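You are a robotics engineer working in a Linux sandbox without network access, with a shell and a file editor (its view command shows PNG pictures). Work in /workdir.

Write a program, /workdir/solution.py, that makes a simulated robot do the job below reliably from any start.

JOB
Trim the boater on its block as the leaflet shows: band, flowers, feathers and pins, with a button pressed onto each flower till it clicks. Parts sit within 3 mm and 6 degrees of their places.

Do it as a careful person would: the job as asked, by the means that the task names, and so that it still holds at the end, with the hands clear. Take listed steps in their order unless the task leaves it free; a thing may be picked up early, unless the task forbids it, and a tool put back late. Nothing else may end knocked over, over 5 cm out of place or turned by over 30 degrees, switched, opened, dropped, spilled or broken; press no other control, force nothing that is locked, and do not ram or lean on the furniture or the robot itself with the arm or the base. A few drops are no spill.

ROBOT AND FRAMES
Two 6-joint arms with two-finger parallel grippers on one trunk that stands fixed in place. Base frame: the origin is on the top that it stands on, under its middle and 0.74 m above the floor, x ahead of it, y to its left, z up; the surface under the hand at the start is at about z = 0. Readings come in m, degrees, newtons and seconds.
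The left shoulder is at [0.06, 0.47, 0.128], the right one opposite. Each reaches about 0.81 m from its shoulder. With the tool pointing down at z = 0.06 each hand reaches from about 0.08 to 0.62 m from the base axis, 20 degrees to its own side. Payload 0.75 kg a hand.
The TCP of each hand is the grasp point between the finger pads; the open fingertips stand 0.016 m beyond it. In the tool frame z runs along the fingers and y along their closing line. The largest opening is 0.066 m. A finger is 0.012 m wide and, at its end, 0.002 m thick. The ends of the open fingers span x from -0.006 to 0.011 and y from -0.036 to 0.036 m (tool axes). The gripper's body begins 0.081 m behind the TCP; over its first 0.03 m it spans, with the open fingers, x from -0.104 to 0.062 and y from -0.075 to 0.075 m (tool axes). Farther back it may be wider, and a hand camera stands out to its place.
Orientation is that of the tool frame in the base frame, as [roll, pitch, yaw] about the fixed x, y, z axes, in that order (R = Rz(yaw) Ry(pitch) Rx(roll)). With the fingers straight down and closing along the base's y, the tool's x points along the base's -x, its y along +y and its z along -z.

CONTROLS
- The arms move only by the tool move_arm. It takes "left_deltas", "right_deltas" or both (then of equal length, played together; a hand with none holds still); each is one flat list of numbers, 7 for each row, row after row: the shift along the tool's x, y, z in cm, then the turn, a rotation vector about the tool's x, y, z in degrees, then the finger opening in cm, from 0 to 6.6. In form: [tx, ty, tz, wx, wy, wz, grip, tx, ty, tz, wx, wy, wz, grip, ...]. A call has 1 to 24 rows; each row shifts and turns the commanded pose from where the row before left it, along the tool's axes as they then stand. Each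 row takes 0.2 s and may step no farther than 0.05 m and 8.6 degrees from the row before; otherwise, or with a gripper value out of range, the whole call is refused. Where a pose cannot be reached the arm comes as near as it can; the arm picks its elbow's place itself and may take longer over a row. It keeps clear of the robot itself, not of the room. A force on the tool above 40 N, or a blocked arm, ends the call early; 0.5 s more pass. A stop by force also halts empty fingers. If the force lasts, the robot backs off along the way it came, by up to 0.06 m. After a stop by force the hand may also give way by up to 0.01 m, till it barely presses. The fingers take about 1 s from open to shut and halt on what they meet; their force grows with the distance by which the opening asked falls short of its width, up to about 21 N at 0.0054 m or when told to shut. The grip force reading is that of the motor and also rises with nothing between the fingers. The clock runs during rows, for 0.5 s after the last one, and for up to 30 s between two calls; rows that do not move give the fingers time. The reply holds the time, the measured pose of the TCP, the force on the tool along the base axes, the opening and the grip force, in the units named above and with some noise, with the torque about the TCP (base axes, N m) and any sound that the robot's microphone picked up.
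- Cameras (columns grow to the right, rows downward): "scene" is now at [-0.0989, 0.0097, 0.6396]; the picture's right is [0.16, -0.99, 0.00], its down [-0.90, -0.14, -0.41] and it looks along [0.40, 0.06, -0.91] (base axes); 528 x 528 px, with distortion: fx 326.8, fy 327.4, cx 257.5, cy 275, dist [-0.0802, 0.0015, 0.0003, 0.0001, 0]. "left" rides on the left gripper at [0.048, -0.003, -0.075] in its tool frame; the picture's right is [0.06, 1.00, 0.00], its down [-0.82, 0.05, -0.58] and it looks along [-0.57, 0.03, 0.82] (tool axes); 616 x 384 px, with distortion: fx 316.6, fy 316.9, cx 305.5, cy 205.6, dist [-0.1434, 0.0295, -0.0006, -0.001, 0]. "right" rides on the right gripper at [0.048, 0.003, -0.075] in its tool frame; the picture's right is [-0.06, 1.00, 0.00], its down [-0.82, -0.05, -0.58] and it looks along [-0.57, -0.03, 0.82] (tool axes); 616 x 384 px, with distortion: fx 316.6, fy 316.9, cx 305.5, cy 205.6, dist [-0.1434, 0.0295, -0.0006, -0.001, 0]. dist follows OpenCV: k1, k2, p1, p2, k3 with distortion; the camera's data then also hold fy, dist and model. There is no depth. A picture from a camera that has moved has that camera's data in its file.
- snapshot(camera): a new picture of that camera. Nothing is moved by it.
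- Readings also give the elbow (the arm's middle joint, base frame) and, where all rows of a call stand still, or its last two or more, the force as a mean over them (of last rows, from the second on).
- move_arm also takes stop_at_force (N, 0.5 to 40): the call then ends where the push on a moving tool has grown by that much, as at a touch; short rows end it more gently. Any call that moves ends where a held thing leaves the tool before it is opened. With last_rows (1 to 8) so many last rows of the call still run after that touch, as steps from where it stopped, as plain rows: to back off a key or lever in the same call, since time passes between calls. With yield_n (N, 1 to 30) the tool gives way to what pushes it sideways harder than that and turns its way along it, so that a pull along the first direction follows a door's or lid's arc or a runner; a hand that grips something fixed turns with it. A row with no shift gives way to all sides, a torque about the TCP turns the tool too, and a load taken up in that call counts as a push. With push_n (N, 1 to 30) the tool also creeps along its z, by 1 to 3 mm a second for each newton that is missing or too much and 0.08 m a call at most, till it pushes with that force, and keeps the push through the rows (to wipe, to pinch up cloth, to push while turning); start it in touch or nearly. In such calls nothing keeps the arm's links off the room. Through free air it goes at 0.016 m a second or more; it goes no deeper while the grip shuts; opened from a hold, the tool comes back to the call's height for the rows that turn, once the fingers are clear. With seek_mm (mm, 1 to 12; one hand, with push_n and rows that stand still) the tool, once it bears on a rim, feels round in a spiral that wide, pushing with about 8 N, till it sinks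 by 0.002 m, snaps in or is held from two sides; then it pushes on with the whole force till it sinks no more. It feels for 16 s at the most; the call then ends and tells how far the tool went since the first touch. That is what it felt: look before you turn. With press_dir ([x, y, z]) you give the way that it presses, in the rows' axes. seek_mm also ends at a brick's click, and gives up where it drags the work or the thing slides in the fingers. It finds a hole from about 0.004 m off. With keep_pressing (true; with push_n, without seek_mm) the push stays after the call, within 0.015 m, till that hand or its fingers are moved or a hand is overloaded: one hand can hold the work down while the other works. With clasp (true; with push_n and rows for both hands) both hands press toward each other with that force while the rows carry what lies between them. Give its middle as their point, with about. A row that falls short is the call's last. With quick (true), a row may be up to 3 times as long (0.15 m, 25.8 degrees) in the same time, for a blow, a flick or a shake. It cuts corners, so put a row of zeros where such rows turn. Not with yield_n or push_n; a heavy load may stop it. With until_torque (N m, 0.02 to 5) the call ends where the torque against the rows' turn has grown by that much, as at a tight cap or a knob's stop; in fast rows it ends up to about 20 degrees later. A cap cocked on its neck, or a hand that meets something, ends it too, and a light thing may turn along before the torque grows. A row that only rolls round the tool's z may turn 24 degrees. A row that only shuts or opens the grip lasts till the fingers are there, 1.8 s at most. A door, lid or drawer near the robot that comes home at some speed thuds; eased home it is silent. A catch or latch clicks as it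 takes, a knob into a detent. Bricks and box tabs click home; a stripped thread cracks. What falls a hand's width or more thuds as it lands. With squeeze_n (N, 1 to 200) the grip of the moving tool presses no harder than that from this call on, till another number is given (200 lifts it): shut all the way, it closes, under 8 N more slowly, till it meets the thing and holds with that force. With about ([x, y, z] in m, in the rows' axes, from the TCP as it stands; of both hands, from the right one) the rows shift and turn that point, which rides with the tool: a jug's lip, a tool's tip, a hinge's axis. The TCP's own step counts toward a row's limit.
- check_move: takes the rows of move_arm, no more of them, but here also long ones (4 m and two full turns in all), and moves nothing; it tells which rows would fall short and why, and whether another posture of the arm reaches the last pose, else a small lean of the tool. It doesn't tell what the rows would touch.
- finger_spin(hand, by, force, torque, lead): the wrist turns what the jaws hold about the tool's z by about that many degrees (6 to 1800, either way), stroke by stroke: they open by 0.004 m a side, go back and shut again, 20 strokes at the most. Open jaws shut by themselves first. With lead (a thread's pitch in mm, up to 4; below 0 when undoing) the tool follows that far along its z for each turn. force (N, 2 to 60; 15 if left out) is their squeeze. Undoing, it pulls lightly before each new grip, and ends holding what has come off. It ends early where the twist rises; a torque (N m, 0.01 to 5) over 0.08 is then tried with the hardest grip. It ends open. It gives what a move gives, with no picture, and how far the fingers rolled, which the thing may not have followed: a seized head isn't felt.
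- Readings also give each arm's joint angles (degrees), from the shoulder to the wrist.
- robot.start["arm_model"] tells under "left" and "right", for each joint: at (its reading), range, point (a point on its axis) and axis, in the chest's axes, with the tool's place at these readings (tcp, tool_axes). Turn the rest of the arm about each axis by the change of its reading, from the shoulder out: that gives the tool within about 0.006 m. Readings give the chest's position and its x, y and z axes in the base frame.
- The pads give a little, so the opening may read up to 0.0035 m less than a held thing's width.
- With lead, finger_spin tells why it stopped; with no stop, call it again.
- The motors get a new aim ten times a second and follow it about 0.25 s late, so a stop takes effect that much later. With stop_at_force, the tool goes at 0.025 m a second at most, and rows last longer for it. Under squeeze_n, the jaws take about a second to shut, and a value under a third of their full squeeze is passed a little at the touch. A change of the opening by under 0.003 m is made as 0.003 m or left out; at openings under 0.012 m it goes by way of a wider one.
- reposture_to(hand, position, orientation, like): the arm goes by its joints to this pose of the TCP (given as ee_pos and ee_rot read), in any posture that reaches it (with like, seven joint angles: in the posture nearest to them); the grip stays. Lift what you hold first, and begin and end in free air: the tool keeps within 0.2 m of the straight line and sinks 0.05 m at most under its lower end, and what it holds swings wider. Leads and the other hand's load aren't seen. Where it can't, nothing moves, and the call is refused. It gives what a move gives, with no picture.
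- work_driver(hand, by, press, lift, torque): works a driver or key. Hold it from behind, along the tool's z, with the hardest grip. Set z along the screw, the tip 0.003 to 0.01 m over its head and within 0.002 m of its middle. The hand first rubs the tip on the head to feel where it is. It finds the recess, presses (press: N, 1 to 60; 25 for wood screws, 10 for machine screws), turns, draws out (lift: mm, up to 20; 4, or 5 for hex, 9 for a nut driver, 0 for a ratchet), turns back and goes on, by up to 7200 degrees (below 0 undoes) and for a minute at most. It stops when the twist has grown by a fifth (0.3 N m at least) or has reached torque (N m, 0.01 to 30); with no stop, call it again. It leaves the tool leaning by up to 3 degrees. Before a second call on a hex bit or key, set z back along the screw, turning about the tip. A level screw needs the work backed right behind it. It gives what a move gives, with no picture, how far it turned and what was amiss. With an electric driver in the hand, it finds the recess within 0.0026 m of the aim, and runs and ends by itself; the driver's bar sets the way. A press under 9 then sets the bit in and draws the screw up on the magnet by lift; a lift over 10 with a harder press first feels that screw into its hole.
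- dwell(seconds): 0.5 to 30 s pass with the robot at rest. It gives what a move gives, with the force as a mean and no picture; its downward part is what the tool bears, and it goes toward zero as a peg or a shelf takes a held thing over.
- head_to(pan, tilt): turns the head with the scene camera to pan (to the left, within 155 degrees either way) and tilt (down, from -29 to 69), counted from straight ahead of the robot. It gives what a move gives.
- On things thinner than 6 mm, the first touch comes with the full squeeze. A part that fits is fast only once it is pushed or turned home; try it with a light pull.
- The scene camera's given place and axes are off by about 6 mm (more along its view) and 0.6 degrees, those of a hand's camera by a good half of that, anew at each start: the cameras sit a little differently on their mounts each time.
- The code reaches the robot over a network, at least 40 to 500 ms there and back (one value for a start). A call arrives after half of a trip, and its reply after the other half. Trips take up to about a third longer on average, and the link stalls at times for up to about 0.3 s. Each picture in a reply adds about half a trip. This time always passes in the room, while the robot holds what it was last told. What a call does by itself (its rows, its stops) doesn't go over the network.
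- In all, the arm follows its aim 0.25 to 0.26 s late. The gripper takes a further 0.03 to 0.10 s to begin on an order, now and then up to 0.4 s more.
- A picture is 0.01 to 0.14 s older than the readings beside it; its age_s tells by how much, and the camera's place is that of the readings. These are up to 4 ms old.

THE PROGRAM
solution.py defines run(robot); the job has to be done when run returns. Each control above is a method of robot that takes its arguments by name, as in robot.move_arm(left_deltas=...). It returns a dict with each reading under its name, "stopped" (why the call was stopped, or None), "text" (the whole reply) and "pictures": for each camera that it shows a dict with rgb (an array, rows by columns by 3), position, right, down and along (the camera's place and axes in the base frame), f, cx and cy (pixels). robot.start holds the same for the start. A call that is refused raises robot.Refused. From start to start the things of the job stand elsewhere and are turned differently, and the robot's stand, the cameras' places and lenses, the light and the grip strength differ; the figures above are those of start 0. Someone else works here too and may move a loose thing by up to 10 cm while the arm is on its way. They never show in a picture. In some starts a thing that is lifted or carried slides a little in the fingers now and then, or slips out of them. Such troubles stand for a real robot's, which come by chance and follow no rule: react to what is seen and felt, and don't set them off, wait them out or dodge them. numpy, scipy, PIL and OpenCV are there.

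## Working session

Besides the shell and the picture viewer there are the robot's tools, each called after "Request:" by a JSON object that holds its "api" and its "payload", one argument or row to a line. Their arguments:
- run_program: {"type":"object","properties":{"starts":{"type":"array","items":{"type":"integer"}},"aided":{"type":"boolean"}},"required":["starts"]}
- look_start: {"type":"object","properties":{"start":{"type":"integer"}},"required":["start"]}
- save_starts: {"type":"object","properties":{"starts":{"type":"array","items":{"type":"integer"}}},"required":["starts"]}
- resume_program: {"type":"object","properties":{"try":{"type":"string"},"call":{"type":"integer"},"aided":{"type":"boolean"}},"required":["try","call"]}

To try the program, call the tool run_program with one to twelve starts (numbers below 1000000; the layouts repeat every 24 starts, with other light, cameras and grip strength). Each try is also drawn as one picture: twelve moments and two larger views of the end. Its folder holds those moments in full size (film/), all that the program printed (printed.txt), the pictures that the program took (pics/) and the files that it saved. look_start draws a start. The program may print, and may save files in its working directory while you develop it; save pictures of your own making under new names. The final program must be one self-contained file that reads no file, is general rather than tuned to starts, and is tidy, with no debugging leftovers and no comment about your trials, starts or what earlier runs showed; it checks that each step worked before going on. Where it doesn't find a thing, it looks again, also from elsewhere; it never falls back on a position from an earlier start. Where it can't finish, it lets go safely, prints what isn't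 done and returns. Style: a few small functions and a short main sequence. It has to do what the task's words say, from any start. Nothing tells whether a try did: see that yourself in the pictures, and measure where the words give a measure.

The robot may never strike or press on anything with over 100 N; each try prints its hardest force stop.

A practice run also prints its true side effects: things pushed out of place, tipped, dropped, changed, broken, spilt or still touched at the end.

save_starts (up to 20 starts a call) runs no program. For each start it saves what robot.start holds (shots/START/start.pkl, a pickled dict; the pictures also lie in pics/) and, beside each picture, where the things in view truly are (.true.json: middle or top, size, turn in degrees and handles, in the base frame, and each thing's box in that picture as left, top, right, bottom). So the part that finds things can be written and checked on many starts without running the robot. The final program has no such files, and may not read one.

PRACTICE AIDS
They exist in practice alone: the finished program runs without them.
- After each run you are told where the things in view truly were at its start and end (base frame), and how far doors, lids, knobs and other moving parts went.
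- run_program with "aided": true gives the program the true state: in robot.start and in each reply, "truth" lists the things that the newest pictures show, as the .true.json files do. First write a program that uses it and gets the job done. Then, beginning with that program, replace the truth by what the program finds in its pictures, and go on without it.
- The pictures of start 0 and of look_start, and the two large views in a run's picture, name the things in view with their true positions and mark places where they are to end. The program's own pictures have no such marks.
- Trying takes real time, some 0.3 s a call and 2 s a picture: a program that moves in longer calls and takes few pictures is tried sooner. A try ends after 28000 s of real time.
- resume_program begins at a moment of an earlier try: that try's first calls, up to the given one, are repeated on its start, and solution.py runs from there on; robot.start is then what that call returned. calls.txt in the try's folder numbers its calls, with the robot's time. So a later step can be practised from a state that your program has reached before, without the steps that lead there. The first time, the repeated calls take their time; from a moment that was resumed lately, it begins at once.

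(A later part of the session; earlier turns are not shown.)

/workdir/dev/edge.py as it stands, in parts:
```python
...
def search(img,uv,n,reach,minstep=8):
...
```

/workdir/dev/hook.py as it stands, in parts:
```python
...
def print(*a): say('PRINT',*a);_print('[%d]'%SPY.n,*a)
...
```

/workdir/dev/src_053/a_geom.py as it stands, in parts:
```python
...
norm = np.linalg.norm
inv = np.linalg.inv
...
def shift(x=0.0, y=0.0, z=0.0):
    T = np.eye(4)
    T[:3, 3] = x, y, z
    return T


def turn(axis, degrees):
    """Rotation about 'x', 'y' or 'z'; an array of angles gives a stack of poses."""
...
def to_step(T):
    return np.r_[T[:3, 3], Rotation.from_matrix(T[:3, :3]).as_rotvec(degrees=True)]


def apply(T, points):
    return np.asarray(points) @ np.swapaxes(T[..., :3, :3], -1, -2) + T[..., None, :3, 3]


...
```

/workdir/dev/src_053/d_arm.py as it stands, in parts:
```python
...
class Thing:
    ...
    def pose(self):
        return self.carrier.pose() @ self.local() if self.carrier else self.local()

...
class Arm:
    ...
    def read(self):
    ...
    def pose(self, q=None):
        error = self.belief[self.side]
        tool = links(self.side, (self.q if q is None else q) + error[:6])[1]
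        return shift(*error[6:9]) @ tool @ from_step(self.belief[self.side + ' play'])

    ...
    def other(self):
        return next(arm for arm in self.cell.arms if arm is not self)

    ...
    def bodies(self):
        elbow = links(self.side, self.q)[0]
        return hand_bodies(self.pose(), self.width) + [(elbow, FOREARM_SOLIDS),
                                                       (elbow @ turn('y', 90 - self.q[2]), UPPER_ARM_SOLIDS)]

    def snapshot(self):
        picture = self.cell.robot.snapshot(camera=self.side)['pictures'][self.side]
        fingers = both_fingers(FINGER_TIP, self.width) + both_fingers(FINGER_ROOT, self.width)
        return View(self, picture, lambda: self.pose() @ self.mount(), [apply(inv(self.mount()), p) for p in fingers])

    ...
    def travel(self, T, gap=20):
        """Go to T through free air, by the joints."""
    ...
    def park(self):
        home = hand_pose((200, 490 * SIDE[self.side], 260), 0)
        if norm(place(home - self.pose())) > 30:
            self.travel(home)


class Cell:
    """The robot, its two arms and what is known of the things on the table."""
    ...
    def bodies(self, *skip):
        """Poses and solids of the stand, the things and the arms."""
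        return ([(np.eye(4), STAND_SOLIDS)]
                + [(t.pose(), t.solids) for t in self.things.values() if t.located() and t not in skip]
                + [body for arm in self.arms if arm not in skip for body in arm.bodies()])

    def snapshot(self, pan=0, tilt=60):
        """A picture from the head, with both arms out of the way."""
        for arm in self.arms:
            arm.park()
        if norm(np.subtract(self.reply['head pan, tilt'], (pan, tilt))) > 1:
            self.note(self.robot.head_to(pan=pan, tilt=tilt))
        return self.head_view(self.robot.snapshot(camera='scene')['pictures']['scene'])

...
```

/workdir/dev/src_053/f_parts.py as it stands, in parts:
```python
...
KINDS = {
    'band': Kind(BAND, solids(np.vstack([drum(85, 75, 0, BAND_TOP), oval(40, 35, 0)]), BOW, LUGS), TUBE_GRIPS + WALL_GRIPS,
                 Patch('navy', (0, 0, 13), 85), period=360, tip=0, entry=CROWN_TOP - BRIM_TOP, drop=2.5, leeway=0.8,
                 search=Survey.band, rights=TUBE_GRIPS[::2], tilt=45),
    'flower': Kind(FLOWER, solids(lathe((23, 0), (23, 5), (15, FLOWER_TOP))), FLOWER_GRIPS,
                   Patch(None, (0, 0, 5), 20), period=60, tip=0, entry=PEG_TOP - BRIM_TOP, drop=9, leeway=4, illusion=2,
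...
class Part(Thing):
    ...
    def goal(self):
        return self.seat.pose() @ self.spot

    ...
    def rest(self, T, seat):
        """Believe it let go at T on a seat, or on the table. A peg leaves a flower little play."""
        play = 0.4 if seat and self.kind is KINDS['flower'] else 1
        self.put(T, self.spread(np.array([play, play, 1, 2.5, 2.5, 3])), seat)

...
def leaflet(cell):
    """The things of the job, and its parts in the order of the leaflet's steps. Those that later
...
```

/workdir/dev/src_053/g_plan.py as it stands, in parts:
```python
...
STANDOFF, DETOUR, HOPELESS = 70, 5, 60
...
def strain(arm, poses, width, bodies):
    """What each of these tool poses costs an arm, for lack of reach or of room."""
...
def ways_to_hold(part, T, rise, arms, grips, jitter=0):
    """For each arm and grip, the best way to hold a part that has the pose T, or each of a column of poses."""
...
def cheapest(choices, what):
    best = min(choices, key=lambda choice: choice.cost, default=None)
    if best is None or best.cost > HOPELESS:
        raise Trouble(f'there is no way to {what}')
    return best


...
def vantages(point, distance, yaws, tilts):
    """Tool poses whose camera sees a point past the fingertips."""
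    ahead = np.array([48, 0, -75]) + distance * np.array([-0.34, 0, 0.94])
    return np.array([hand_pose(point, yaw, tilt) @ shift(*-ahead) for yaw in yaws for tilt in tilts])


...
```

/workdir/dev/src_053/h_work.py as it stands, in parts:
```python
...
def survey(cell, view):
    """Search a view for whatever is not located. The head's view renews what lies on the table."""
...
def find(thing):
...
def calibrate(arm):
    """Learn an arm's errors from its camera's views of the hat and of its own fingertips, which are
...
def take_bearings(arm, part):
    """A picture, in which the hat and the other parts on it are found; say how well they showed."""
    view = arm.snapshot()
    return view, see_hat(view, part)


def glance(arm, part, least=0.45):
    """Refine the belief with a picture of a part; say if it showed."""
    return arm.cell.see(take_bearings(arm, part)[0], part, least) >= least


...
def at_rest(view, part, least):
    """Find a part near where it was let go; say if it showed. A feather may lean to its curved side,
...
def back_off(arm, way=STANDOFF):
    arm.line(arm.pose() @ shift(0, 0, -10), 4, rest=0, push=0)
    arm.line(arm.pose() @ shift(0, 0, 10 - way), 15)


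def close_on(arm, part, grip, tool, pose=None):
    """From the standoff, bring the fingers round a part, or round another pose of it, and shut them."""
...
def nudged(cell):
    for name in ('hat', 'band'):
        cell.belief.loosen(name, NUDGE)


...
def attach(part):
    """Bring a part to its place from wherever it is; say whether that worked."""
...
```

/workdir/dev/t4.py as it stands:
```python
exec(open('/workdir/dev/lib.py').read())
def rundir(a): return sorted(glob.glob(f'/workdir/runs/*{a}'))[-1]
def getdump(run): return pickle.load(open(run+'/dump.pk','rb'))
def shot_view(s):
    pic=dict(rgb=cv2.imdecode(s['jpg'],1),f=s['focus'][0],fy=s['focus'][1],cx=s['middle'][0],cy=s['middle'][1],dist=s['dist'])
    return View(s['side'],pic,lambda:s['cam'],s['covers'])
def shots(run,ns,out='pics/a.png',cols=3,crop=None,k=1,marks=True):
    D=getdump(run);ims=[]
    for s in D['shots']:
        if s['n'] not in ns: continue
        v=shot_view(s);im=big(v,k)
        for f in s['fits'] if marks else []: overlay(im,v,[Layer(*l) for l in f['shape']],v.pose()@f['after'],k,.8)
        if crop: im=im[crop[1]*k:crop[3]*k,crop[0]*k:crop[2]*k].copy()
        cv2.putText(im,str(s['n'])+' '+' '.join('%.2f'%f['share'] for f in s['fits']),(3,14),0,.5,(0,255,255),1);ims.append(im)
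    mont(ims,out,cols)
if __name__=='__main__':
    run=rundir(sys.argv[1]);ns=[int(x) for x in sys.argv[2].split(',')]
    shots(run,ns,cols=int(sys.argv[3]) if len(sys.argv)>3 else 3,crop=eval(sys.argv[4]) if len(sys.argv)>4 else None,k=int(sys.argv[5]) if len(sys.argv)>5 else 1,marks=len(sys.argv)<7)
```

```bash
cd /workdir && cat > dev/q4.py <<'E'
import re,glob,numpy as np,collections
R=collections.defaultdict(list)
for d in sorted(glob.glob('runs/0[345][0-9]_start*')):
    if int(d[5:8]) not in (30,31,32,33,34,35,37,40,42,52,53): continue
    try: L=open(d+'/log.txt').read().split('\n')
    except: continue
    for i,l in enumerate(L[:-3]):
        if ' rest ' in l and 'feather' in l and 'off [' in l:
            off=[float(v) for v in re.search(r'off \[([^\]]*)\]',l).group(1).split()]
            if np.linalg.norm(off[:3])>10: continue
            kind='insp' if 'inspected' in L[i+1] else 'str' if 'straightened' in L[i+2] else 'set' if 'let go' in L[i+1] else None
            if not kind: continue
            t=re.search(r'TRUE \[[^\]]*\] (-?[\d.]+) (-?[\d.]+)',l);b=float(re.search(r'yaw (-?[\d.]+)',l).group(1))
            R[kind,re.search(r'(green|purple)',l).group(1)].append([*off[3:],b,*(map(float,t.groups()) if t else (np.nan,np.nan))])
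np.set_printoptions(precision=1,suppress=True,linewidth=170)
for k in sorted(R):
    a=np.array(R[k]);t=a[~np.isnan(a[:,4])];al=np.linalg.norm(a[:,:3],axis=1)>3.5
    print(k,'n',len(a),'alarm %.2f'%al.mean(),'believed lean %.2f'%(a[:,0]<-3).mean(),'mean',a[:,:3].mean(0),'sd',a[:,:3].std(0))
    print('     truth n',len(t),'lean %.2f'%(t[:,5]>2).mean(),'yaw meas err mean %.1f sd %.1f'%((t[:,3]-t[:,4]).mean(),(t[:,3]-t[:,4]).std()),'true yaw-goal mean %.1f sd %.1f'%((t[:,4]-t[:,3]+t[:,2]).mean(),(t[:,4]-t[:,3]+t[:,2]).std()))
    A=t[np.linalg.norm(t[:,:3],axis=1)>3.5]
    print('     alarms (offx offy offz | true yaw err, tilt):',' ; '.join('%.0f %.0f %.0f|%.0f %.0f'%(*r[:3],r[4]-r[3]+r[2],r[5]) for r in A))
E
python3 dev/q4.py; python3 dev/t4.py 053_start322 682,695,711,729 2
```

```text
('insp', 'green') n 64 alarm 0.77 believed lean 0.05 mean [0.3 0.4 3.1] sd [1.  1.2 3.7]
     truth n 35 lean 0.03 yaw meas err mean 1.3 sd 3.2 true yaw-goal mean 2.5 sd 2.1
     alarms (offx offy offz | true yaw err, tilt): 0 0 5|2 0 ; 0 -0 4|1 0 ; -4 -1 5|1 5 ; 0 -0 7|5 0 ; 1 4 -3|-0 0 ; 0 0 9|6 0 ; 1 -1 5|1 0 ; 0 2 6|2 0 ; 1 -1 5|2 0 ; 1 3 -2|2 0 ; 1 -0 6|3 0 ; -0 2 7|3 0 ; 1 -1 4|1 0 ; 1 -0 4|1 0 ; 0 0 6|3 0 ; -2 1 3|0 0 ; 0 1 4|1 0 ; 0 2 9|6 0 ; 1 -1 7|8 0 ; 1 4 -2|1 0 ; 0 -0 7|4 0 ; 1 -1 4|0 0 ; 1 -2 4|-0 0 ; 0 -0 6|3 0 ; 0 0 7|5 0 ; 1 0 -4|1 0 ; 1 -1 7|4 0 ; 1 -1 5|1 0 ; 1 -1 5|2 0
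('insp', 'purple') n 65 alarm 0.68 believed lean 0.00 mean [ 0.4 -0.4  2.3] sd [0.4 1.7 3.3]
     truth n 36 lean 0.00 yaw meas err mean 1.4 sd 3.0 true yaw-goal mean 0.8 sd 2.5
     alarms (offx offy offz | true yaw err, tilt): 0 -2 4|2 0 ; -1 -3 -10|-6 0 ; 0 -0 6|3 0 ; 0 -1 5|2 0 ; 0 -1 5|2 0 ; 0 -1 5|1 0 ; 0 -1 4|1 0 ; 0 -0 5|2 0 ; 0 -2 6|3 0 ; 1 2 -3|0 0 ; 0 -2 3|-1 0 ; 2 -3 4|2 0 ; 0 -1 5|2 0 ; 0 -1 4|0 0 ; 1 4 -2|0 0 ; -0 -1 4|2 0 ; -1 -1 6|1 0 ; 1 3 -2|2 0 ; 0 3 -4|-1 0 ; -0 -1 8|5 0 ; -0 1 6|3 0 ; 0 -2 4|1 0 ; 1 -2 4|1 0 ; 1 -2 4|0 0
('set', 'green') n 66 alarm 0.24 believed lean 0.18 mean [-0.6  0.2  1.5] sd [1.7 0.8 1.7]
     truth n 37 lean 0.14 yaw meas err mean 0.1 sd 2.1 true yaw-goal mean 1.3 sd 2.8
     alarms (offx offy offz | true yaw err, tilt): 0 1 -5|-7 0 ; -4 -1 0|-1 5 ; -3 -1 2|2 5 ; -4 3 2|-3 5 ; -4 -0 0|-6 30 ; 0 -0 9|7 0 ; -3 3 -1|-1 5
('set', 'purple') n 63 alarm 0.13 believed lean 0.11 mean [-1.   0.   0.5] sd [1.4 0.5 1.3]
     truth n 34 lean 0.09 yaw meas err mean 1.0 sd 1.9 true yaw-goal mean -0.7 sd 2.3
     alarms (offx offy offz | true yaw err, tilt): -4 0 -0|-6 0 ; -6 2 -2|-2 5 ; -5 -2 -1|-1 5 ; -4 -1 -0|-1 5
('str', 'green') n 87 alarm 0.39 believed lean 0.17 mean [-0.8  0.2 -0.7] sd [1.8 1.3 2.3]
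     truth n 51 lean 0.20 yaw meas err mean -1.0 sd 2.5 true yaw-goal mean 0.1 sd 1.3
     alarms (offx offy offz | true yaw err, tilt): -4 1 1|2 5 ; 1 1 4|1 0 ; -4 -1 2|2 5 ; -1 2 -3|2 0 ; -0 -0 -4|0 0 ; 0 -0 -4|1 0 ; 0 0 4|-0 0 ; -1 -4 -0|1 1 ; -4 0 2|3 5 ; -0 4 3|-2 0 ; -0 -2 -3|0 0 ; 0 0 -6|-0 0 ; -4 2 -1|-1 4 ; -4 -2 1|1 5 ; 0 -0 -5|0 0 ; -5 -1 2|1 5 ; -4 -1 1|-0 5 ; -5 -0 1|-0 5 ; -5 1 1|-1 5 ; 0 1 4|-2 0 ; -2 -2 -6|-4 2
('str', 'purple') n 73 alarm 0.37 believed lean 0.11 mean [-0.3 -0.9  0.8] sd [1.5 2.6 2.4]
     truth n 34 lean 0.03 yaw meas err mean 0.9 sd 2.5 true yaw-goal mean -0.0 sd 1.6
     alarms (offx offy offz | true yaw err, tilt): -3 -2 -2|-4 3 ; -0 -8 3|-1 0 ; 1 -8 1|2 0 ; 0 -0 4|-0 0 ; -1 -4 1|-2 0 ; -0 -7 5|1 0 ; 0 -5 -5|-1 0 ; 0 -8 2|0 0 ; 0 -8 3|2 0
```

View /workdir/pics/a.png

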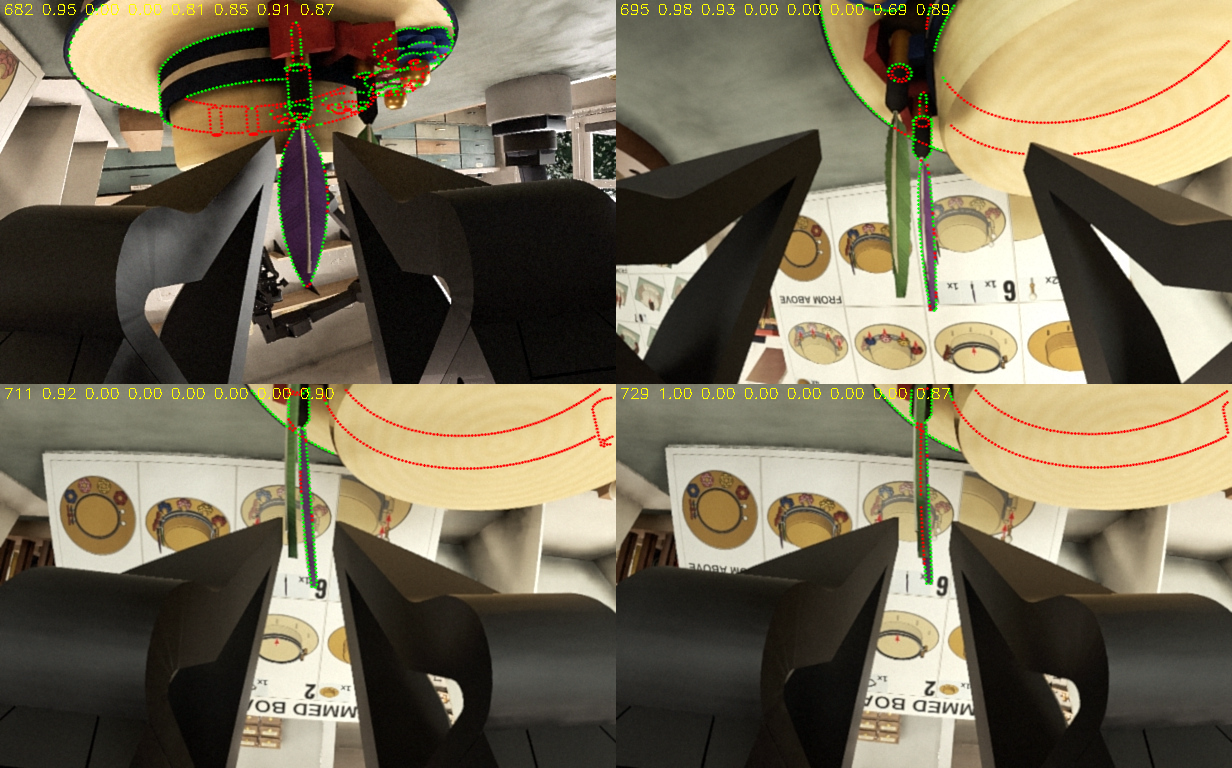

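```bash
cd /workdir && sed -n 40,110p src/a_geom.py | grep -n -A12 "def hand_pose"; sed -n '/^class Belief/,$p' src/b_vision.py | head -120; head -20 dev/lib.py
```

```text
28:def hand_pose(point, yaw, tilt=0.0, roll=0.0):
29-    """Fingers down, then swung by tilt toward yaw; at roll 0 the camera trails behind them."""
30-    return shift(*point) @ turn('z', yaw) @ turn('y', 180 - tilt) @ turn('z', roll)
31-
32-
33-# ---------------------------------------------------------------- kinematics
34-
35-SIDE = {'left': 1, 'right': -1}
36-JOINT_RANGE = np.array([[-170, 170], [-100, 66], [18, 172], [-170, 170], [12, 122], [-170, 170]])
37-JOINT_STOPS = JOINT_RANGE + (-3, 3)
38-UPPER_ARM, FOREARM, HAND = np.hypot(59.5, 300), 300.0, 200.0
39-
40-
class Belief:
    """A joint Gaussian over named blocks of small corrections."""

    def __init__(self):
        self.mean, self.cov, self.slots = np.zeros(0), np.zeros((0, 0)), {}

    def __getitem__(self, name):
        return self.mean[self.slots[name]]

    def fade(self, name, sigma, keep=0.0):
        """Add a block, or let it drift: it keeps that share and tends to a spread of sigma."""
        if name not in self.slots:
            self.slots[name] = np.arange(len(sigma)) + len(self.mean)
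            self.mean, self.cov = np.pad(self.mean, (0, len(sigma))), np.pad(self.cov, (0, len(sigma)))
        k = self.slots[name]
        self.mean[k] *= keep
        self.cov[k] *= keep
        self.cov[:, k] *= keep
        self.cov[k, k] += np.square(sigma) * (1 - keep * keep)

    def loosen(self, name, sigma):
        k = self.slots[name]
        self.cov[k, k] += np.square(sigma)

    def slope(self, pose):
        """pose() and its derivative by every correction, as steps in its own frame."""
        T, J = pose(), np.zeros((6, len(self.mean)))
        back = inv(T)
        for k in range(len(self.mean)):
            self.mean[k] += 1e-3
            D = back @ pose()
            self.mean[k] -= 1e-3
            J[:, k] = np.r_[place(D), np.degrees([D[2, 1], D[0, 2], D[1, 0]])] / 1e-3
        return T, J


class View:
    """A picture, with a function that gives its camera's believed pose."""

    def __init__(self, camera, picture, pose, covers=()):
        self.camera = camera
        self.rgb, self.pose, self.covers = picture['rgb'].astype(np.float32), pose, covers
        self.focus = np.array([picture['f'], picture.get('fy', picture['f'])])
        self.middle = np.array([picture['cx'], picture['cy']])
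        self.dist = np.array(picture.get('dist', np.zeros(5)), float)
        self.size = np.array(self.rgb.shape[1::-1])

    def pixels(self, points):
        """Pixels of points that are given in the camera's frame."""
        xy = np.clip(points[..., :2] / np.maximum(points[..., 2:], 1), -1.6, 1.6)
        k1, k2, p1, p2 = self.dist[:4]
        r2 = (xy * xy).sum(-1, keepdims=True)
        xy = xy * (1 + k1 * r2 + k2 * r2 * r2 + 2 * (xy @ [p2, p1])[..., None]) + r2 * [p2, p1]
        return xy * self.focus + self.middle

    def project(self, points):
        return self.pixels(apply(inv(self.pose()), points))

    def on_plane(self, pixels, height):
        """The points at that height which show at these pixels."""
        xy = (np.reshape(pixels, (-1, 1, 2)) - self.middle) / self.focus
        xy = cv2.undistortPoints(xy, np.eye(3), self.dist)[:, 0]
        T = self.pose()
        rays = np.c_[xy, np.ones(len(xy))] @ T[:3, :3].T
        return place(T) + rays * (height - T[2, 3]) / np.minimum(rays[:, 2:], -1e-3)

    def colours(self, pixels):
        p = pixels.astype(np.float32)
        return cv2.remap(self.rgb, p[..., 0], p[..., 1], cv2.INTER_LINEAR, borderMode=cv2.BORDER_REPLICATE)


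# A shape is a list of layers, the foremost first. A layer is the union of convex pieces (point
# clouds) or, if it is a hole, what they have in common. tint is a colour direction, or either of
# two, in which its inside outshines its outside; or ANY; or HIDES, if it only covers those behind.
# A layer that is nearly round is not trusted to tell the yaw.
Layer = namedtuple('Layer', 'tint pieces hole round', defaults=[False, False])
Outline = namedtuple('Outline', 'points normals tints layers')
ANY, HIDES = (0, 0, 0), None


def silhouette(piece):
    """Corners of a convex piece's silhouette (camera frame) and its sides' outward normals."""
    piece = piece[piece[:, 2] > 10]
    xy = (piece[:, :2] / piece[:, 2:]).astype(np.float32)
    order = cv2.convexHull(xy, returnPoints=False)[:, 0] if len(xy) > 2 else []
    if len(order) < 3:
        return None
    corners = piece[np.r_[order, order[0]]]
    flat = corners[:, :2] / corners[:, 2:]
    sides = np.diff(flat, axis=0)
    lengths = norm(sides, axis=1) + 1e-12
    return corners, flat, sides[:, ::-1] * [1, -1] / lengths[:, None], lengths


def outside(hull, points):
    """How far points lie outside a silhouette, in focal lengths."""
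    _, flat, normals, _ = hull
    return (points[:, :2] / points[:, 2:] @ normals.T - (flat[:-1] * normals).sum(1)).max(1)


def outline(view, shape, T):
    """Points along the edges of a shape that has the pose T in the camera's frame, as far as
    neither the shape itself nor the view's covers hide them."""
    pixel = 1 / view.focus[0]
    front, found = [h for h in map(silhouette, view.covers) if h], []
    for number, layer in enumerate(shape):
        hulls = [h for h in (silhouette(apply(T, p)) for p in layer.pieces) if h]
        for hull in hulls if layer.tint is not HIDES else ():
            corners, _, normals, lengths = hull
            arc = np.r_[0, np.cumsum(lengths)]
            count = int(np.clip(arc[-1] / (4 * pixel), 10, 3000))
            along = np.interp((np.arange(count) + 0.5) / count * arc[-1], arc, np.arange(len(arc)))
            k = along.astype(int)
            points = corners[k] + (along - k)[:, None] * (corners[k + 1] - corners[k])
            shown = np.flatnonzero((abs(view.pixels(points) - view.size / 2) < view.size / 2 - 4).all(1))
            shown = shown[::1 + len(shown) // 150]
            points, k, seen = points[shown], k[shown], np.full(len(shown), True)
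            for other in front:
                seen &= outside(other, points) > 2.5 * pixel
            for other in hulls:
import sys,glob,pickle,json,time,os
sys.path.append('/workdir/dev')
from mont import mont
for f in sorted(glob.glob('/workdir/src/[a-z]_*.py')): exec(compile(open(f).read(),f,'exec'))
np.set_printoptions(precision=1,suppress=True,linewidth=200)
def big(view,s=1): return cv2.resize(view.rgb[:,:,::-1].astype(np.uint8),None,fx=s,fy=s,interpolation=cv2.INTER_CUBIC)
def dots(im,uv,col=(0,0,255),s=1,r=1):
    for u,v in np.reshape(uv,(-1,2)):
        if abs(u)<5000 and abs(v)<5000: cv2.circle(im,(int(((u+.5)*s-.5)*16),int(((v+.5)*s-.5)*16)),int(r*16),col,-1,cv2.LINE_AA,4)
def overlay(im,view,shape,T,s=1,r=1):
    e=outline(view,shape,inv(view.pose())@T)
    if len(e.points)==0: return
    m,st=edge_offsets(view,e,2);ok=(st>.05)&(abs(m)<1.2);uv=view.pixels(e.points)
    dots(im,uv[ok],(0,255,0),s,r);dots(im,uv[~ok],(0,0,255),s,r)
def given(p):
    T=shift(*np.multiply(p['position'],1e3));T[:3,:3]=np.transpose([p['right'],p['down'],p['along']]);return T
def gview(p,cam='scene'):
    T=given(p);return View(cam,p,lambda:T)
def truth_of(layout):
    T={}
```

```bash
cd /workdir && sed -n '/^class Belief/,$p' src/b_vision.py | sed -n '121,200p'; cat > dev/k4.py <<'E'

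def freeze(cell):
    return dict(reply={k:v for k,v in cell.reply.items() if k not in('pictures','text')},belief=(cell.belief.mean.copy(),cell.belief.cov.copy(),dict(cell.belief.slots)),
                things={n:(t.carrier and (t.carrier.side if isinstance(t.carrier,Arm) else t.carrier.name),t.pivot,t.offset) for n,t in cell.things.items()},q={a.side:(a.q,a.width) for a in cell.arms})
def run(robot):
    import pickle
    R=np.random.default_rng(int(robot.start['pictures']['scene']['rgb'].sum()%100000))
    cell = Cell(robot);parts = leaflet(cell);find(cell['hat'])
    for arm in cell.arms[::-1]: calibrate(arm)
    survey(cell, cell.snapshot())
    KINDS['feather']=KINDS['feather']._replace(leeway=30)
    F=[cell['green feather'],cell['purple feather']]
    for f in F: f.kind=KINDS['feather']
    for p in [parts[0]]+F:
        if not attach(p): return print('FAILED',p.name)
    DATA=[];VIEWS=[]
    def state():
        out=np.full((4,5),np.nan)
        for k,key in enumerate(('green f','purple f','band','boater')):
            for t in cell.reply['truth']:
                if key in t['name']: out[k]=np.r_[np.multiply(t['centre'],1e3),t['yaw'],t['tilt']]
        return out
    def look(part,yaw,tilt,dist,tag):
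        T=vantages(apply(part.goal(),[(0,0,55)])[0],dist,[yaw],[tilt])
        c=[strain(a,shift(0,0,-20)@T,66,cell.bodies(*cell.arms))[0] for a in cell.arms];arm=cell.arms[int(np.argmin(c))]
        if min(c)>10: return print('no view',tag,c)
        arm.other().park();arm.opening=66;arm.travel(T[0],30);nudged(cell)
        out=robot.snapshot(camera=arm.side);pic=out['pictures'][arm.side];cell.reply['truth']=out['truth']
        VIEWS.append(dict(tag=tag,part=part.name,side=arm.side,state=state(),cell=freeze(cell),pic={k:v for k,v in pic.items() if k!='rgb'},png=cv2.imencode('.png',pic['rgb'])[1]))
    try:
      for n in range(N):
        k=n%2;part=F[k]
        for tag,(yaw,tilt,dist) in VIEWSET.items(): look(part,yaw,tilt,dist,tag)
        d,yaw,sq=R.choice(DS),R.choice(YAWS),R.choice(SQS)
        row=dict(k=k,d=d,yaw=yaw,sq=sq,steps=[state()]);DATA.append(row)
        start=lambda: part.goal()@turn('z',yaw)@turn('x',-np.degrees(d/68))
        _,arm,grip,tool=cheapest(ways_to_hold(part,np.array([[start()]]),1,cell.arms,part.kind.rights),'x')
        row['grip']=[i for i,g in enumerate(part.kind.rights) if g is grip][0];row['side']=arm.side
        arm.other().park();arm.opening=grip.opening;arm.travel(start()@tool@shift(0,0,-STANDOFF));glance(arm,part)
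        close_on(arm,part,grip._replace(squeeze=float(sq)),tool,start);row['steps'].append(state());row['w']=arm.width
        row['hand']=to_step(inv(start()@tool)@arm.pose())
        if sq>4: arm.grip(0,squeeze_n=2)
        row['steps'].append(state())
        arm.grip(min(part.grip.opening,arm.width+12));row['steps'].append(state())
        part.rest(part.spot,part.seat);nudged(cell);back_off(arm,60);at_rest(take_bearings(arm,part)[0],part,.5);row['steps'].append(state())
        pickle.dump((DATA,VIEWS),open('data.pk','wb'))
    except Trouble as t: print(t)
    pickle.dump((DATA,VIEWS),open('data.pk','wb'));print(len(DATA),'cycles')
N=14;DS=(-3,-1.5,0,0,1.5);YAWS=(-6,-3,0,0,3,6);SQS=(3,10)
VIEWSET={'out0':(90,0,165),'out-15':(90,-15,165),'out15':(90,15,165)}
E
dev/mk.sh final dev/k4.py && python3 -c "import solution"
```

```text
                if other is not hull:
                    seen &= outside(other, points) * (-1 if layer.hole else 1) > 0.5 * pixel
            found.append((points[seen], normals[k][seen], np.broadcast_to(layer.tint, (seen.sum(), 2, 3)),
                          np.full(seen.sum(), number)))
        front += [] if layer.hole else hulls
    return Outline(*map(np.concatenate, zip(*found))) if found else Outline([], [], [], [])


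def contrast(inside, beyond, tints):
    """Strength of the edges between these colours, relative to their brightness."""
    step = inside - beyond
    signed = (step[..., None, :] * tints).sum(-1).max(-1)
    strength = np.where(tints.any((-2, -1)), signed, norm(step, axis=-1) / np.sqrt(3))
    return strength / (20 + (inside + beyond).mean(-1) / 2)


def edge_offsets(view, edges, reach):
    """Distance along each normal to the best edge within reach pixels, and its strength."""
    steps = np.arange(-reach - 1.5, reach + 1.6, 0.5)
    across = view.pixels(edges.points)[:, None] + steps[:, None] * edges.normals[:, None]
    sideways = edges.normals[:, None, ::-1] * [1, -1]
    profile = sum(view.colours(across + k * sideways) for k in (-1, 0, 1)) / 3
    mean = profile.mean(1, keepdims=True)
    half = (profile[:, :-4] - profile[:, 4:]) / 2
    strength, steps = contrast(mean + half, mean - half, edges.tints[:, None]), steps[2:-2]
    before, here, after = strength[:, :-2], strength[:, 1:-1], strength[:, 2:]
    peaks = np.where((here >= before) & (here > after), here, 0)
    best = np.arange(len(peaks)), np.argmax(peaks * np.exp(-(steps[1:-1] / reach) ** 2), 1)
    curve = np.minimum(before - 2 * here + after, -1e-9)[best]
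    return steps[1:-1][best[1]] + np.clip(0.25 * (before - after)[best] / curve, -0.5, 0.5), peaks[best]


def edge_scores(view, at, out, tints):
    """How much, up to 1, these pixels look like edges that run square to `out`."""
    along = out[:, ::-1] * [1, -1]
    score = contrast(view.colours(at - out), view.colours(at + out), tints)
    score -= contrast(view.colours(at - along), view.colours(at + along), np.array([ANY]))
    return np.clip(score / 0.25, -0.2, 1)


def best_shift(view, edges, spread):
    """The shift in the picture, of that covariance, that puts an outline on the most edges; and its score."""
    reach = np.clip(3 * np.sqrt(np.diag(spread)), 2, 60)
    grid = np.stack(np.meshgrid(*(np.arange(-r, r + 1, 1.5) for r in reach)), -1).reshape(-1, 2)
    points, normals, tints, _ = (field[::1 + len(field) // 90] for field in edges)
    score = edge_scores(view, view.pixels(points) + grid[:, None], 1.5 * normals, tints).mean(1)
    score -= 0.006 * (grid @ inv(spread + np.eye(2)) * grid).sum(1)
    return grid[score.argmax()], score.max()


def pixel_slopes(view, points, T):
    """Derivatives of the points' pixels by a step of the pose T that carries them."""
    steps = [T @ from_step(1e-2 * unit) @ inv(T) for unit in np.eye(6)]
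    return np.stack([view.pixels(apply(S, points)) - view.pixels(points) for S in steps], -1) / 1e-2


def fit(belief, view, shape, pose, least=0.5, hidden=None):
    """Lay a shape, believed at pose(), on the picture and return the share of its outline that
    was found. The belief is updated only if that share is at least `least`."""
    def relative():
        return inv(view.pose()) @ pose()

    prior, share = belief.mean.copy(), 0.0
    for stage, reach in enumerate((None, 10, 10, 7, 5, 3.5, 2.5, 2)):
        T, J = belief.slope(relative) if stage in (0, 3) else (relative(), J)
        edges = outline(view, shape, T)
        if hidden and len(edges.points):
            seen = ~hidden(edges.points)
            edges = Outline(*(field[seen] for field in edges))
        if len(edges.points) < 8:
            share = 0.0
            break
        slopes, spread = pixel_slopes(view, edges.points, T), J @ belief.cov @ J.T
        slopes[np.array([layer.round for layer in shape])[edges.layers], :, 5] = 0
        if reach is None:
            A = slopes.mean(0)
            W, miss = np.eye(2), best_shift(view, edges, A @ spread @ A.T)[0]
        else:
            A = (edges.normals[:, :, None] * slopes).sum(1)
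            reach = min(reach, 2 + 3 * np.sqrt((A @ spread * A).sum(1).max()))
```

Request:
{"api": "run_program", "payload": {
  "starts": [322,326,327,342,303,311],
  "aided": true
}}

```text
start 322: the program ran to its end; ended at 481 s after 220 calls; force stops 0; side effects: none; picture: runs/054_start322/film.png
truly, at the start (base frame, m): navy hat band middle [0.308, 0.282, 0.013], turned 93.0 degrees; green feather middle [0.432, 0.385, 0.07], turned -90.0 degrees; pearl hat pin middle [0.43, 0.285, 0.038], turned -90.0 degrees; purple feather middle [0.432, 0.335, 0.07], turned -90.0 degrees; pearl hat pin middle [0.43, 0.235, 0.038], turned -90.0 degrees; red felt flower middle [0.167, -0.116, 0.006], turned 0.0 degrees; yellow felt flower middle [0.199, -0.275, 0.006], turned -161.0 degrees; pink felt flower middle [0.431, -0.189, 0.006], turned 13.0 degrees; blue felt flower middle [0.404, -0.279, 0.006], turned -47.0 degrees; gilt press button middle [0.248, -0.213, 0.007], turned 77.0 degrees; gilt press button middle [0.41, -0.126, 0.007], turned -71.0 degrees; gilt press button middle [0.296, -0.25, 0.007], turned 126.0 degrees; gilt press button middle [0.066, -0.047, 0.007], turned -31.0 degrees; plain boater middle [0.342, 0.02, 0.055], turned -90.0 degrees; feather holder middle [0.43, 0.31, 0.014], turned -90.0 degrees; leaflet middle [0.597, -0.131, 0.133], turned -89.0 degrees
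truly, at the end (base frame, m): navy hat band middle [0.341, 0.015, 0.038], turned -90.0 degrees; green feather middle [0.32, -0.069, 0.093], turned 5.0 degrees; pearl hat pin middle [0.429, 0.284, 0.038], turned -90.0 degrees; purple feather middle [0.359, -0.074, 0.093], turned -1.0 degrees; pearl hat pin middle [0.43, 0.234, 0.038], turned -90.0 degrees; red felt flower middle [0.167, -0.116, 0.006], turned 0.0 degrees; yellow felt flower middle [0.199, -0.275, 0.006], turned -161.0 degrees; pink felt flower middle [0.431, -0.189, 0.006], turned 13.0 degrees; blue felt flower middle [0.404, -0.279, 0.006], turned -47.0 degrees; gilt press button middle [0.248, -0.213, 0.007], turned 77.0 degrees; gilt press button middle [0.41, -0.126, 0.007], turned -71.0 degrees; gilt press button middle [0.296, -0.25, 0.007], turned 126.0 degrees; gilt press button middle [0.066, -0.047, 0.007], turned -31.0 degrees; plain boater middle [0.342, 0.02, 0.055], turned -90.0 degrees; leaflet middle [0.597, -0.131, 0.133], turned -89.0 degrees; short brim piece middle [0.34, -0.39, 0.012], turned 90.0 degrees
the right arm cannot get there
1 cycles

start 326: the program ran to its end; ended at 718 s after 405 calls; force stops 0; side effects: none; picture: runs/054_start326/film.png
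truly, at the start (base frame, m): navy hat band middle [0.206, 0.282, 0.013], turned -21.0 degrees; green feather middle [0.38, 0.431, 0.07], turned -72.0 degrees; pearl hat pin middle [0.409, 0.335, 0.038], turned -72.0 degrees; purple feather middle [0.395, 0.383, 0.07], turned -72.0 degrees; pearl hat pin middle [0.425, 0.288, 0.038], turned -72.0 degrees; red felt flower middle [0.156, -0.123, 0.006], turned 66.0 degrees; yellow felt flower middle [0.196, -0.299, 0.006], turned 30.0 degrees; pink felt flower middle [0.309, -0.203, 0.006], turned 117.0 degrees; blue felt flower middle [0.307, -0.313, 0.006], turned 110.0 degrees; gilt press button middle [0.393, -0.152, 0.007], turned 35.0 degrees; gilt press button middle [0.384, -0.25, 0.007], turned 62.0 degrees; gilt press button middle [0.226, -0.196, 0.007], turned -20.0 degrees; gilt press button middle [0.401, -0.205, 0.007], turned -169.0 degrees; plain boater middle [0.342, 0.02, 0.055], turned -90.0 degrees; leaflet middle [0.59, -0.183, 0.133], turned -91.0 degrees; short brim piece middle [0.34, -0.39, 0.012], turned 90.0 degrees
truly, at the end (base frame, m): navy hat band middle [0.341, 0.016, 0.038], turned -90.0 degrees; green feather middle [0.322, -0.072, 0.093], turned -6.0 degrees; pearl hat pin middle [0.41, 0.334, 0.038], turned -72.0 degrees; purple feather middle [0.36, -0.073, 0.093], turned 2.0 degrees; pearl hat pin middle [0.425, 0.287, 0.038], turned -72.0 degrees; red felt flower middle [0.156, -0.123, 0.006], turned 66.0 degrees; yellow felt flower middle [0.196, -0.299, 0.006], turned 30.0 degrees; pink felt flower middle [0.309, -0.203, 0.006], turned 117.0 degrees; blue felt flower middle [0.307, -0.313, 0.006], turned 110.0 degrees; gilt press button middle [0.393, -0.152, 0.007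], turned 35.0 degrees; gilt press button middle [0.384, -0.25, 0.007], turned 62.0 degrees; gilt press button middle [0.226, -0.196, 0.007], turned -20.0 degrees; gilt press button middle [0.401, -0.205, 0.007], turned -169.0 degrees; plain boater middle [0.342, 0.02, 0.055], turned -90.0 degrees; leaflet middle [0.59, -0.183, 0.133], turned -91.0 degrees; feather holder middle [0.402, 0.358, 0.014], turned -72.0 degrees
the green feather is not where it was; trying again
the right arm cannot get there
7 cycles

start 327: the program ran to its end; ended at 486 s after 240 calls; force stops 0; side effects: none; picture: runs/054_start327/film.png
truly, at the start (base frame, m): navy hat band middle [0.138, 0.273, 0.013], turned -167.0 degrees; green feather middle [0.424, 0.365, 0.07], turned -89.0 degrees; pearl hat pin middle [0.424, 0.265, 0.038], turned -89.0 degrees; purple feather middle [0.425, 0.315, 0.07], turned -89.0 degrees; pearl hat pin middle [0.425, 0.215, 0.038], turned -89.0 degrees; red felt flower middle [0.346, -0.28, 0.006], turned -20.0 degrees; yellow felt flower middle [0.386, -0.155, 0.006], turned -178.0 degrees; pink felt flower middle [0.189, 0.12, 0.006], turned 53.0 degrees; blue felt flower middle [0.09, -0.089, 0.006], turned 14.0 degrees; gilt press button middle [0.327, -0.188, 0.007], turned -102.0 degrees; gilt press button middle [0.181, -0.073, 0.007], turned -16.0 degrees; gilt press button middle [0.278, -0.284, 0.007], turned 3.0 degrees; gilt press button middle [0.421, -0.27, 0.007], turned 8.0 degrees; plain boater middle [0.342, 0.02, 0.055], turned -90.0 degrees; feather holder middle [0.424, 0.29, 0.014], turned -89.0 degrees; leaflet middle [0.593, -0.191, 0.133], turned -92.0 degrees
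truly, at the end (base frame, m): navy hat band middle [0.342, 0.017, 0.038], turned -90.0 degrees; green feather middle [0.323, -0.072, 0.093], turned 0.0 degrees; pearl hat pin middle [0.423, 0.265, 0.038], turned -88.0 degrees; purple feather middle [0.361, -0.072, 0.093], turned 0.0 degrees; pearl hat pin middle [0.424, 0.215, 0.038], turned -88.0 degrees; red felt flower middle [0.346, -0.28, 0.006], turned -20.0 degrees; yellow felt flower middle [0.386, -0.155, 0.006], turned -178.0 degrees; pink felt flower middle [0.189, 0.12, 0.006], turned 53.0 degrees; blue felt flower middle [0.09, -0.089, 0.006], turned 14.0 degrees; gilt press button middle [0.327, -0.188, 0.007], turned -102.0 degrees; gilt press button middle [0.181, -0.073, 0.007], turned -16.0 degrees; gilt press button middle [0.278, -0.284, 0.007], turned 3.0 degrees; gilt press button middle [0.421, -0.27, 0.007], turned 8.0 degrees; plain boater middle [0.342, 0.02, 0.055], turned -89.0 degrees; leaflet middle [0.593, -0.191, 0.133], turned -92.0 degrees; short brim piece middle [0.34, -0.39, 0.012], turned 90.0 degrees
the right arm cannot get there
1 cycles

start 342: the program ran to its end; ended at 581 s after 264 calls; force stops 0; side effects: ht feather0 is still touched; picture: runs/054_start342/film.png
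truly, at the start (base frame, m): navy hat band middle [0.154, 0.247, 0.013], turned -105.0 degrees; green feather middle [0.423, 0.39, 0.07], turned -104.0 degrees; pearl hat pin middle [0.398, 0.293, 0.038], turned -104.0 degrees; purple feather middle [0.412, 0.341, 0.07], turned -104.0 degrees; pearl hat pin middle [0.386, 0.244, 0.038], turned -104.0 degrees; red felt flower middle [0.191, -0.293, 0.006], turned 3.0 degrees; yellow felt flower middle [0.349, -0.273, 0.006], turned -50.0 degrees; pink felt flower middle [0.178, 0.005, 0.006], turned -106.0 degrees; blue felt flower middle [0.414, -0.166, 0.006], turned -84.0 degrees; gilt press button middle [0.153, -0.139, 0.007], turned -160.0 degrees; gilt press button middle [0.453, -0.389, 0.007], turned -32.0 degrees; gilt press button middle [0.279, -0.21, 0.007], turned -179.0 degrees; gilt press button middle [0.365, -0.373, 0.007], turned 104.0 degrees; plain boater middle [0.342, -0.03, 0.055], turned -90.0 degrees; leaflet middle [0.586, -0.219, 0.133], turned -90.0 degrees; short brim piece middle [0.34, -0.44, 0.012], turned 90.0 degrees
truly, at the end (base frame, m): navy hat band middle [0.342, -0.024, 0.038], turned 91.0 degrees; green feather middle [0.151, -0.068, 0.209], turned 60.0 degrees; pearl hat pin middle [0.398, 0.293, 0.038], turned -103.0 degrees; purple feather middle [0.411, 0.341, 0.07], turned -103.0 degrees; pearl hat pin middle [0.386, 0.244, 0.038], turned -103.0 degrees; red felt flower middle [0.191, -0.293, 0.006], turned 3.0 degrees; yellow felt flower middle [0.349, -0.273, 0.006], turned -50.0 degrees; pink felt flower middle [0.178, 0.005, 0.006], turned -106.0 degrees; blue felt flower middle [0.414, -0.166, 0.006], turned -84.0 degrees; gilt press button middle [0.153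, -0.139, 0.007], turned -160.0 degrees; gilt press button middle [0.453, -0.389, 0.007], turned -32.0 degrees; gilt press button middle [0.279, -0.21, 0.007], turned -179.0 degrees; gilt press button middle [0.365, -0.373, 0.007], turned 104.0 degrees; plain boater middle [0.341, -0.03, 0.055], turned -89.0 degrees; leaflet middle [0.586, -0.219, 0.133], turned -90.0 degrees; short brim piece middle [0.34, -0.44, 0.012], turned 90.0 degrees
the band is not where it was; trying again
the band is not where it was; trying again
the right hand does not see the green feather; trying again
the right hand does not see the green feather; trying again
the right hand does not see the green feather; trying again
the right hand does not see the green feather; trying again
the right hand does not see the green feather; trying again
the right hand does not see the green feather; trying again
the right hand does not see the green feather; trying again
the right hand does not see the green feather; trying again
FAILED green feather

start 303: the program ran to its end; ended at 485 s after 223 calls; force stops 0; side effects: none; picture: runs/054_start303/film.png
truly, at the start (base frame, m): navy hat band middle [0.138, 0.273, 0.013], turned -167.0 degrees; green feather middle [0.424, 0.365, 0.07], turned -89.0 degrees; pearl hat pin middle [0.424, 0.265, 0.038], turned -89.0 degrees; purple feather middle [0.425, 0.315, 0.07], turned -89.0 degrees; pearl hat pin middle [0.425, 0.215, 0.038], turned -89.0 degrees; red felt flower middle [0.346, -0.28, 0.006], turned -20.0 degrees; yellow felt flower middle [0.386, -0.155, 0.006], turned -178.0 degrees; pink felt flower middle [0.189, 0.12, 0.006], turned 53.0 degrees; blue felt flower middle [0.09, -0.089, 0.006], turned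 14.0 degrees; gilt press button middle [0.327, -0.188, 0.007], turned -102.0 degrees; gilt press button middle [0.181, -0.073, 0.007], turned -16.0 degrees; gilt press button middle [0.278, -0.284, 0.007], turned 3.0 degrees; gilt press button middle [0.421, -0.27, 0.007], turned 8.0 degrees; plain boater middle [0.342, 0.02, 0.055], turned -90.0 degrees; feather holder middle [0.424, 0.29, 0.014], turned -89.0 degrees; leaflet middle [0.593, -0.191, 0.133], turned -92.0 degrees
truly, at the end (base frame, m): navy hat band middle [0.342, 0.016, 0.038], turned -90.0 degrees; green feather middle [0.322, -0.068, 0.093], turned 7.0 degrees; pearl hat pin middle [0.422, 0.265, 0.038], turned -87.0 degrees; purple feather middle [0.361, -0.073, 0.093], turned 5.0 degrees; pearl hat pin middle [0.424, 0.215, 0.038], turned -87.0 degrees; red felt flower middle [0.346, -0.28, 0.006], turned -20.0 degrees; yellow felt flower middle [0.386, -0.155, 0.006], turned -178.0 degrees; pink felt flower middle [0.189, 0.12, 0.006], turned 53.0 degrees; blue felt flower middle [0.09, -0.089, 0.006], turned 14.0 degrees; gilt press button middle [0.327, -0.188, 0.007], turned -102.0 degrees; gilt press button middle [0.181, -0.073, 0.007], turned -16.0 degrees; gilt press button middle [0.278, -0.284, 0.007], turned 3.0 degrees; gilt press button middle [0.421, -0.27, 0.007], turned 8.0 degrees; plain boater middle [0.342, 0.02, 0.055], turned -90.0 degrees; leaflet middle [0.593, -0.191, 0.133], turned -92.0 degrees; short brim piece middle [0.34, -0.39, 0.012], turned 90.0 degrees
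the band is not where it was; trying again
the right arm cannot get there
1 cycles

start 311: the program ran to its end; ended at 712 s after 332 calls; force stops 0; side effects: none; picture: runs/054_start311/film.png
truly, at the start (base frame, m): navy hat band middle [0.149, 0.288, 0.013], turned -141.0 degrees; green feather middle [0.379, 0.316, 0.07], turned -88.0 degrees; pearl hat pin middle [0.381, 0.216, 0.038], turned -88.0 degrees; purple feather middle [0.381, 0.266, 0.07], turned -88.0 degrees; pearl hat pin middle [0.383, 0.166, 0.038], turned -88.0 degrees; red felt flower middle [0.09, -0.173, 0.006], turned 86.0 degrees; yellow felt flower middle [0.367, -0.267, 0.006], turned -63.0 degrees; pink felt flower middle [0.389, -0.362, 0.006], turned -158.0 degrees; blue felt flower middle [0.193, -0.227, 0.006], turned -44.0 degrees; gilt press button middle [0.091, 0.042, 0.007], turned -12.0 degrees; gilt press button middle [0.266, -0.187, 0.007], turned 145.0 degrees; gilt press button middle [0.051, -0.283, 0.007], turned 18.0 degrees; gilt press button middle [0.368, -0.193, 0.007], turned 78.0 degrees; plain boater middle [0.292, -0.03, 0.055], turned -90.0 degrees; feather holder middle [0.38, 0.241, 0.014], turned -88.0 degrees; leaflet middle [0.542, -0.19, 0.133], turned -88.0 degrees
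truly, at the end (base frame, m): navy hat band middle [0.293, -0.036, 0.038], turned -90.0 degrees; green feather middle [0.274, -0.124, 0.093], turned -1.0 degrees; pearl hat pin middle [0.38, 0.217, 0.038], turned -87.0 degrees; purple feather middle [0.317, -0.123, 0.093], turned -48.0 degrees; pearl hat pin middle [0.382, 0.167, 0.038], turned -87.0 degrees; red felt flower middle [0.09, -0.173, 0.006], turned 86.0 degrees; yellow felt flower middle [0.367, -0.267, 0.006], turned -63.0 degrees; pink felt flower middle [0.389, -0.362, 0.006], turned -158.0 degrees; blue felt flower middle [0.193, -0.227, 0.006], turned -44.0 degrees; gilt press button middle [0.091, 0.042, 0.007], turned -12.0 degrees; gilt press button middle [0.266, -0.187, 0.007], turned 145.0 degrees; gilt press button middle [0.051, -0.283, 0.007], turned 18.0 degrees; gilt press button middle [0.368, -0.193, 0.007], turned 78.0 degrees; plain boater middle [0.292, -0.03, 0.055], turned -90.0 degrees; leaflet middle [0.542, -0.19, 0.133], turned -88.0 degrees; short brim piece middle [0.29, -0.44, 0.012], turned 90.0 degrees
the fingers missed the purple feather
6 cycles
```

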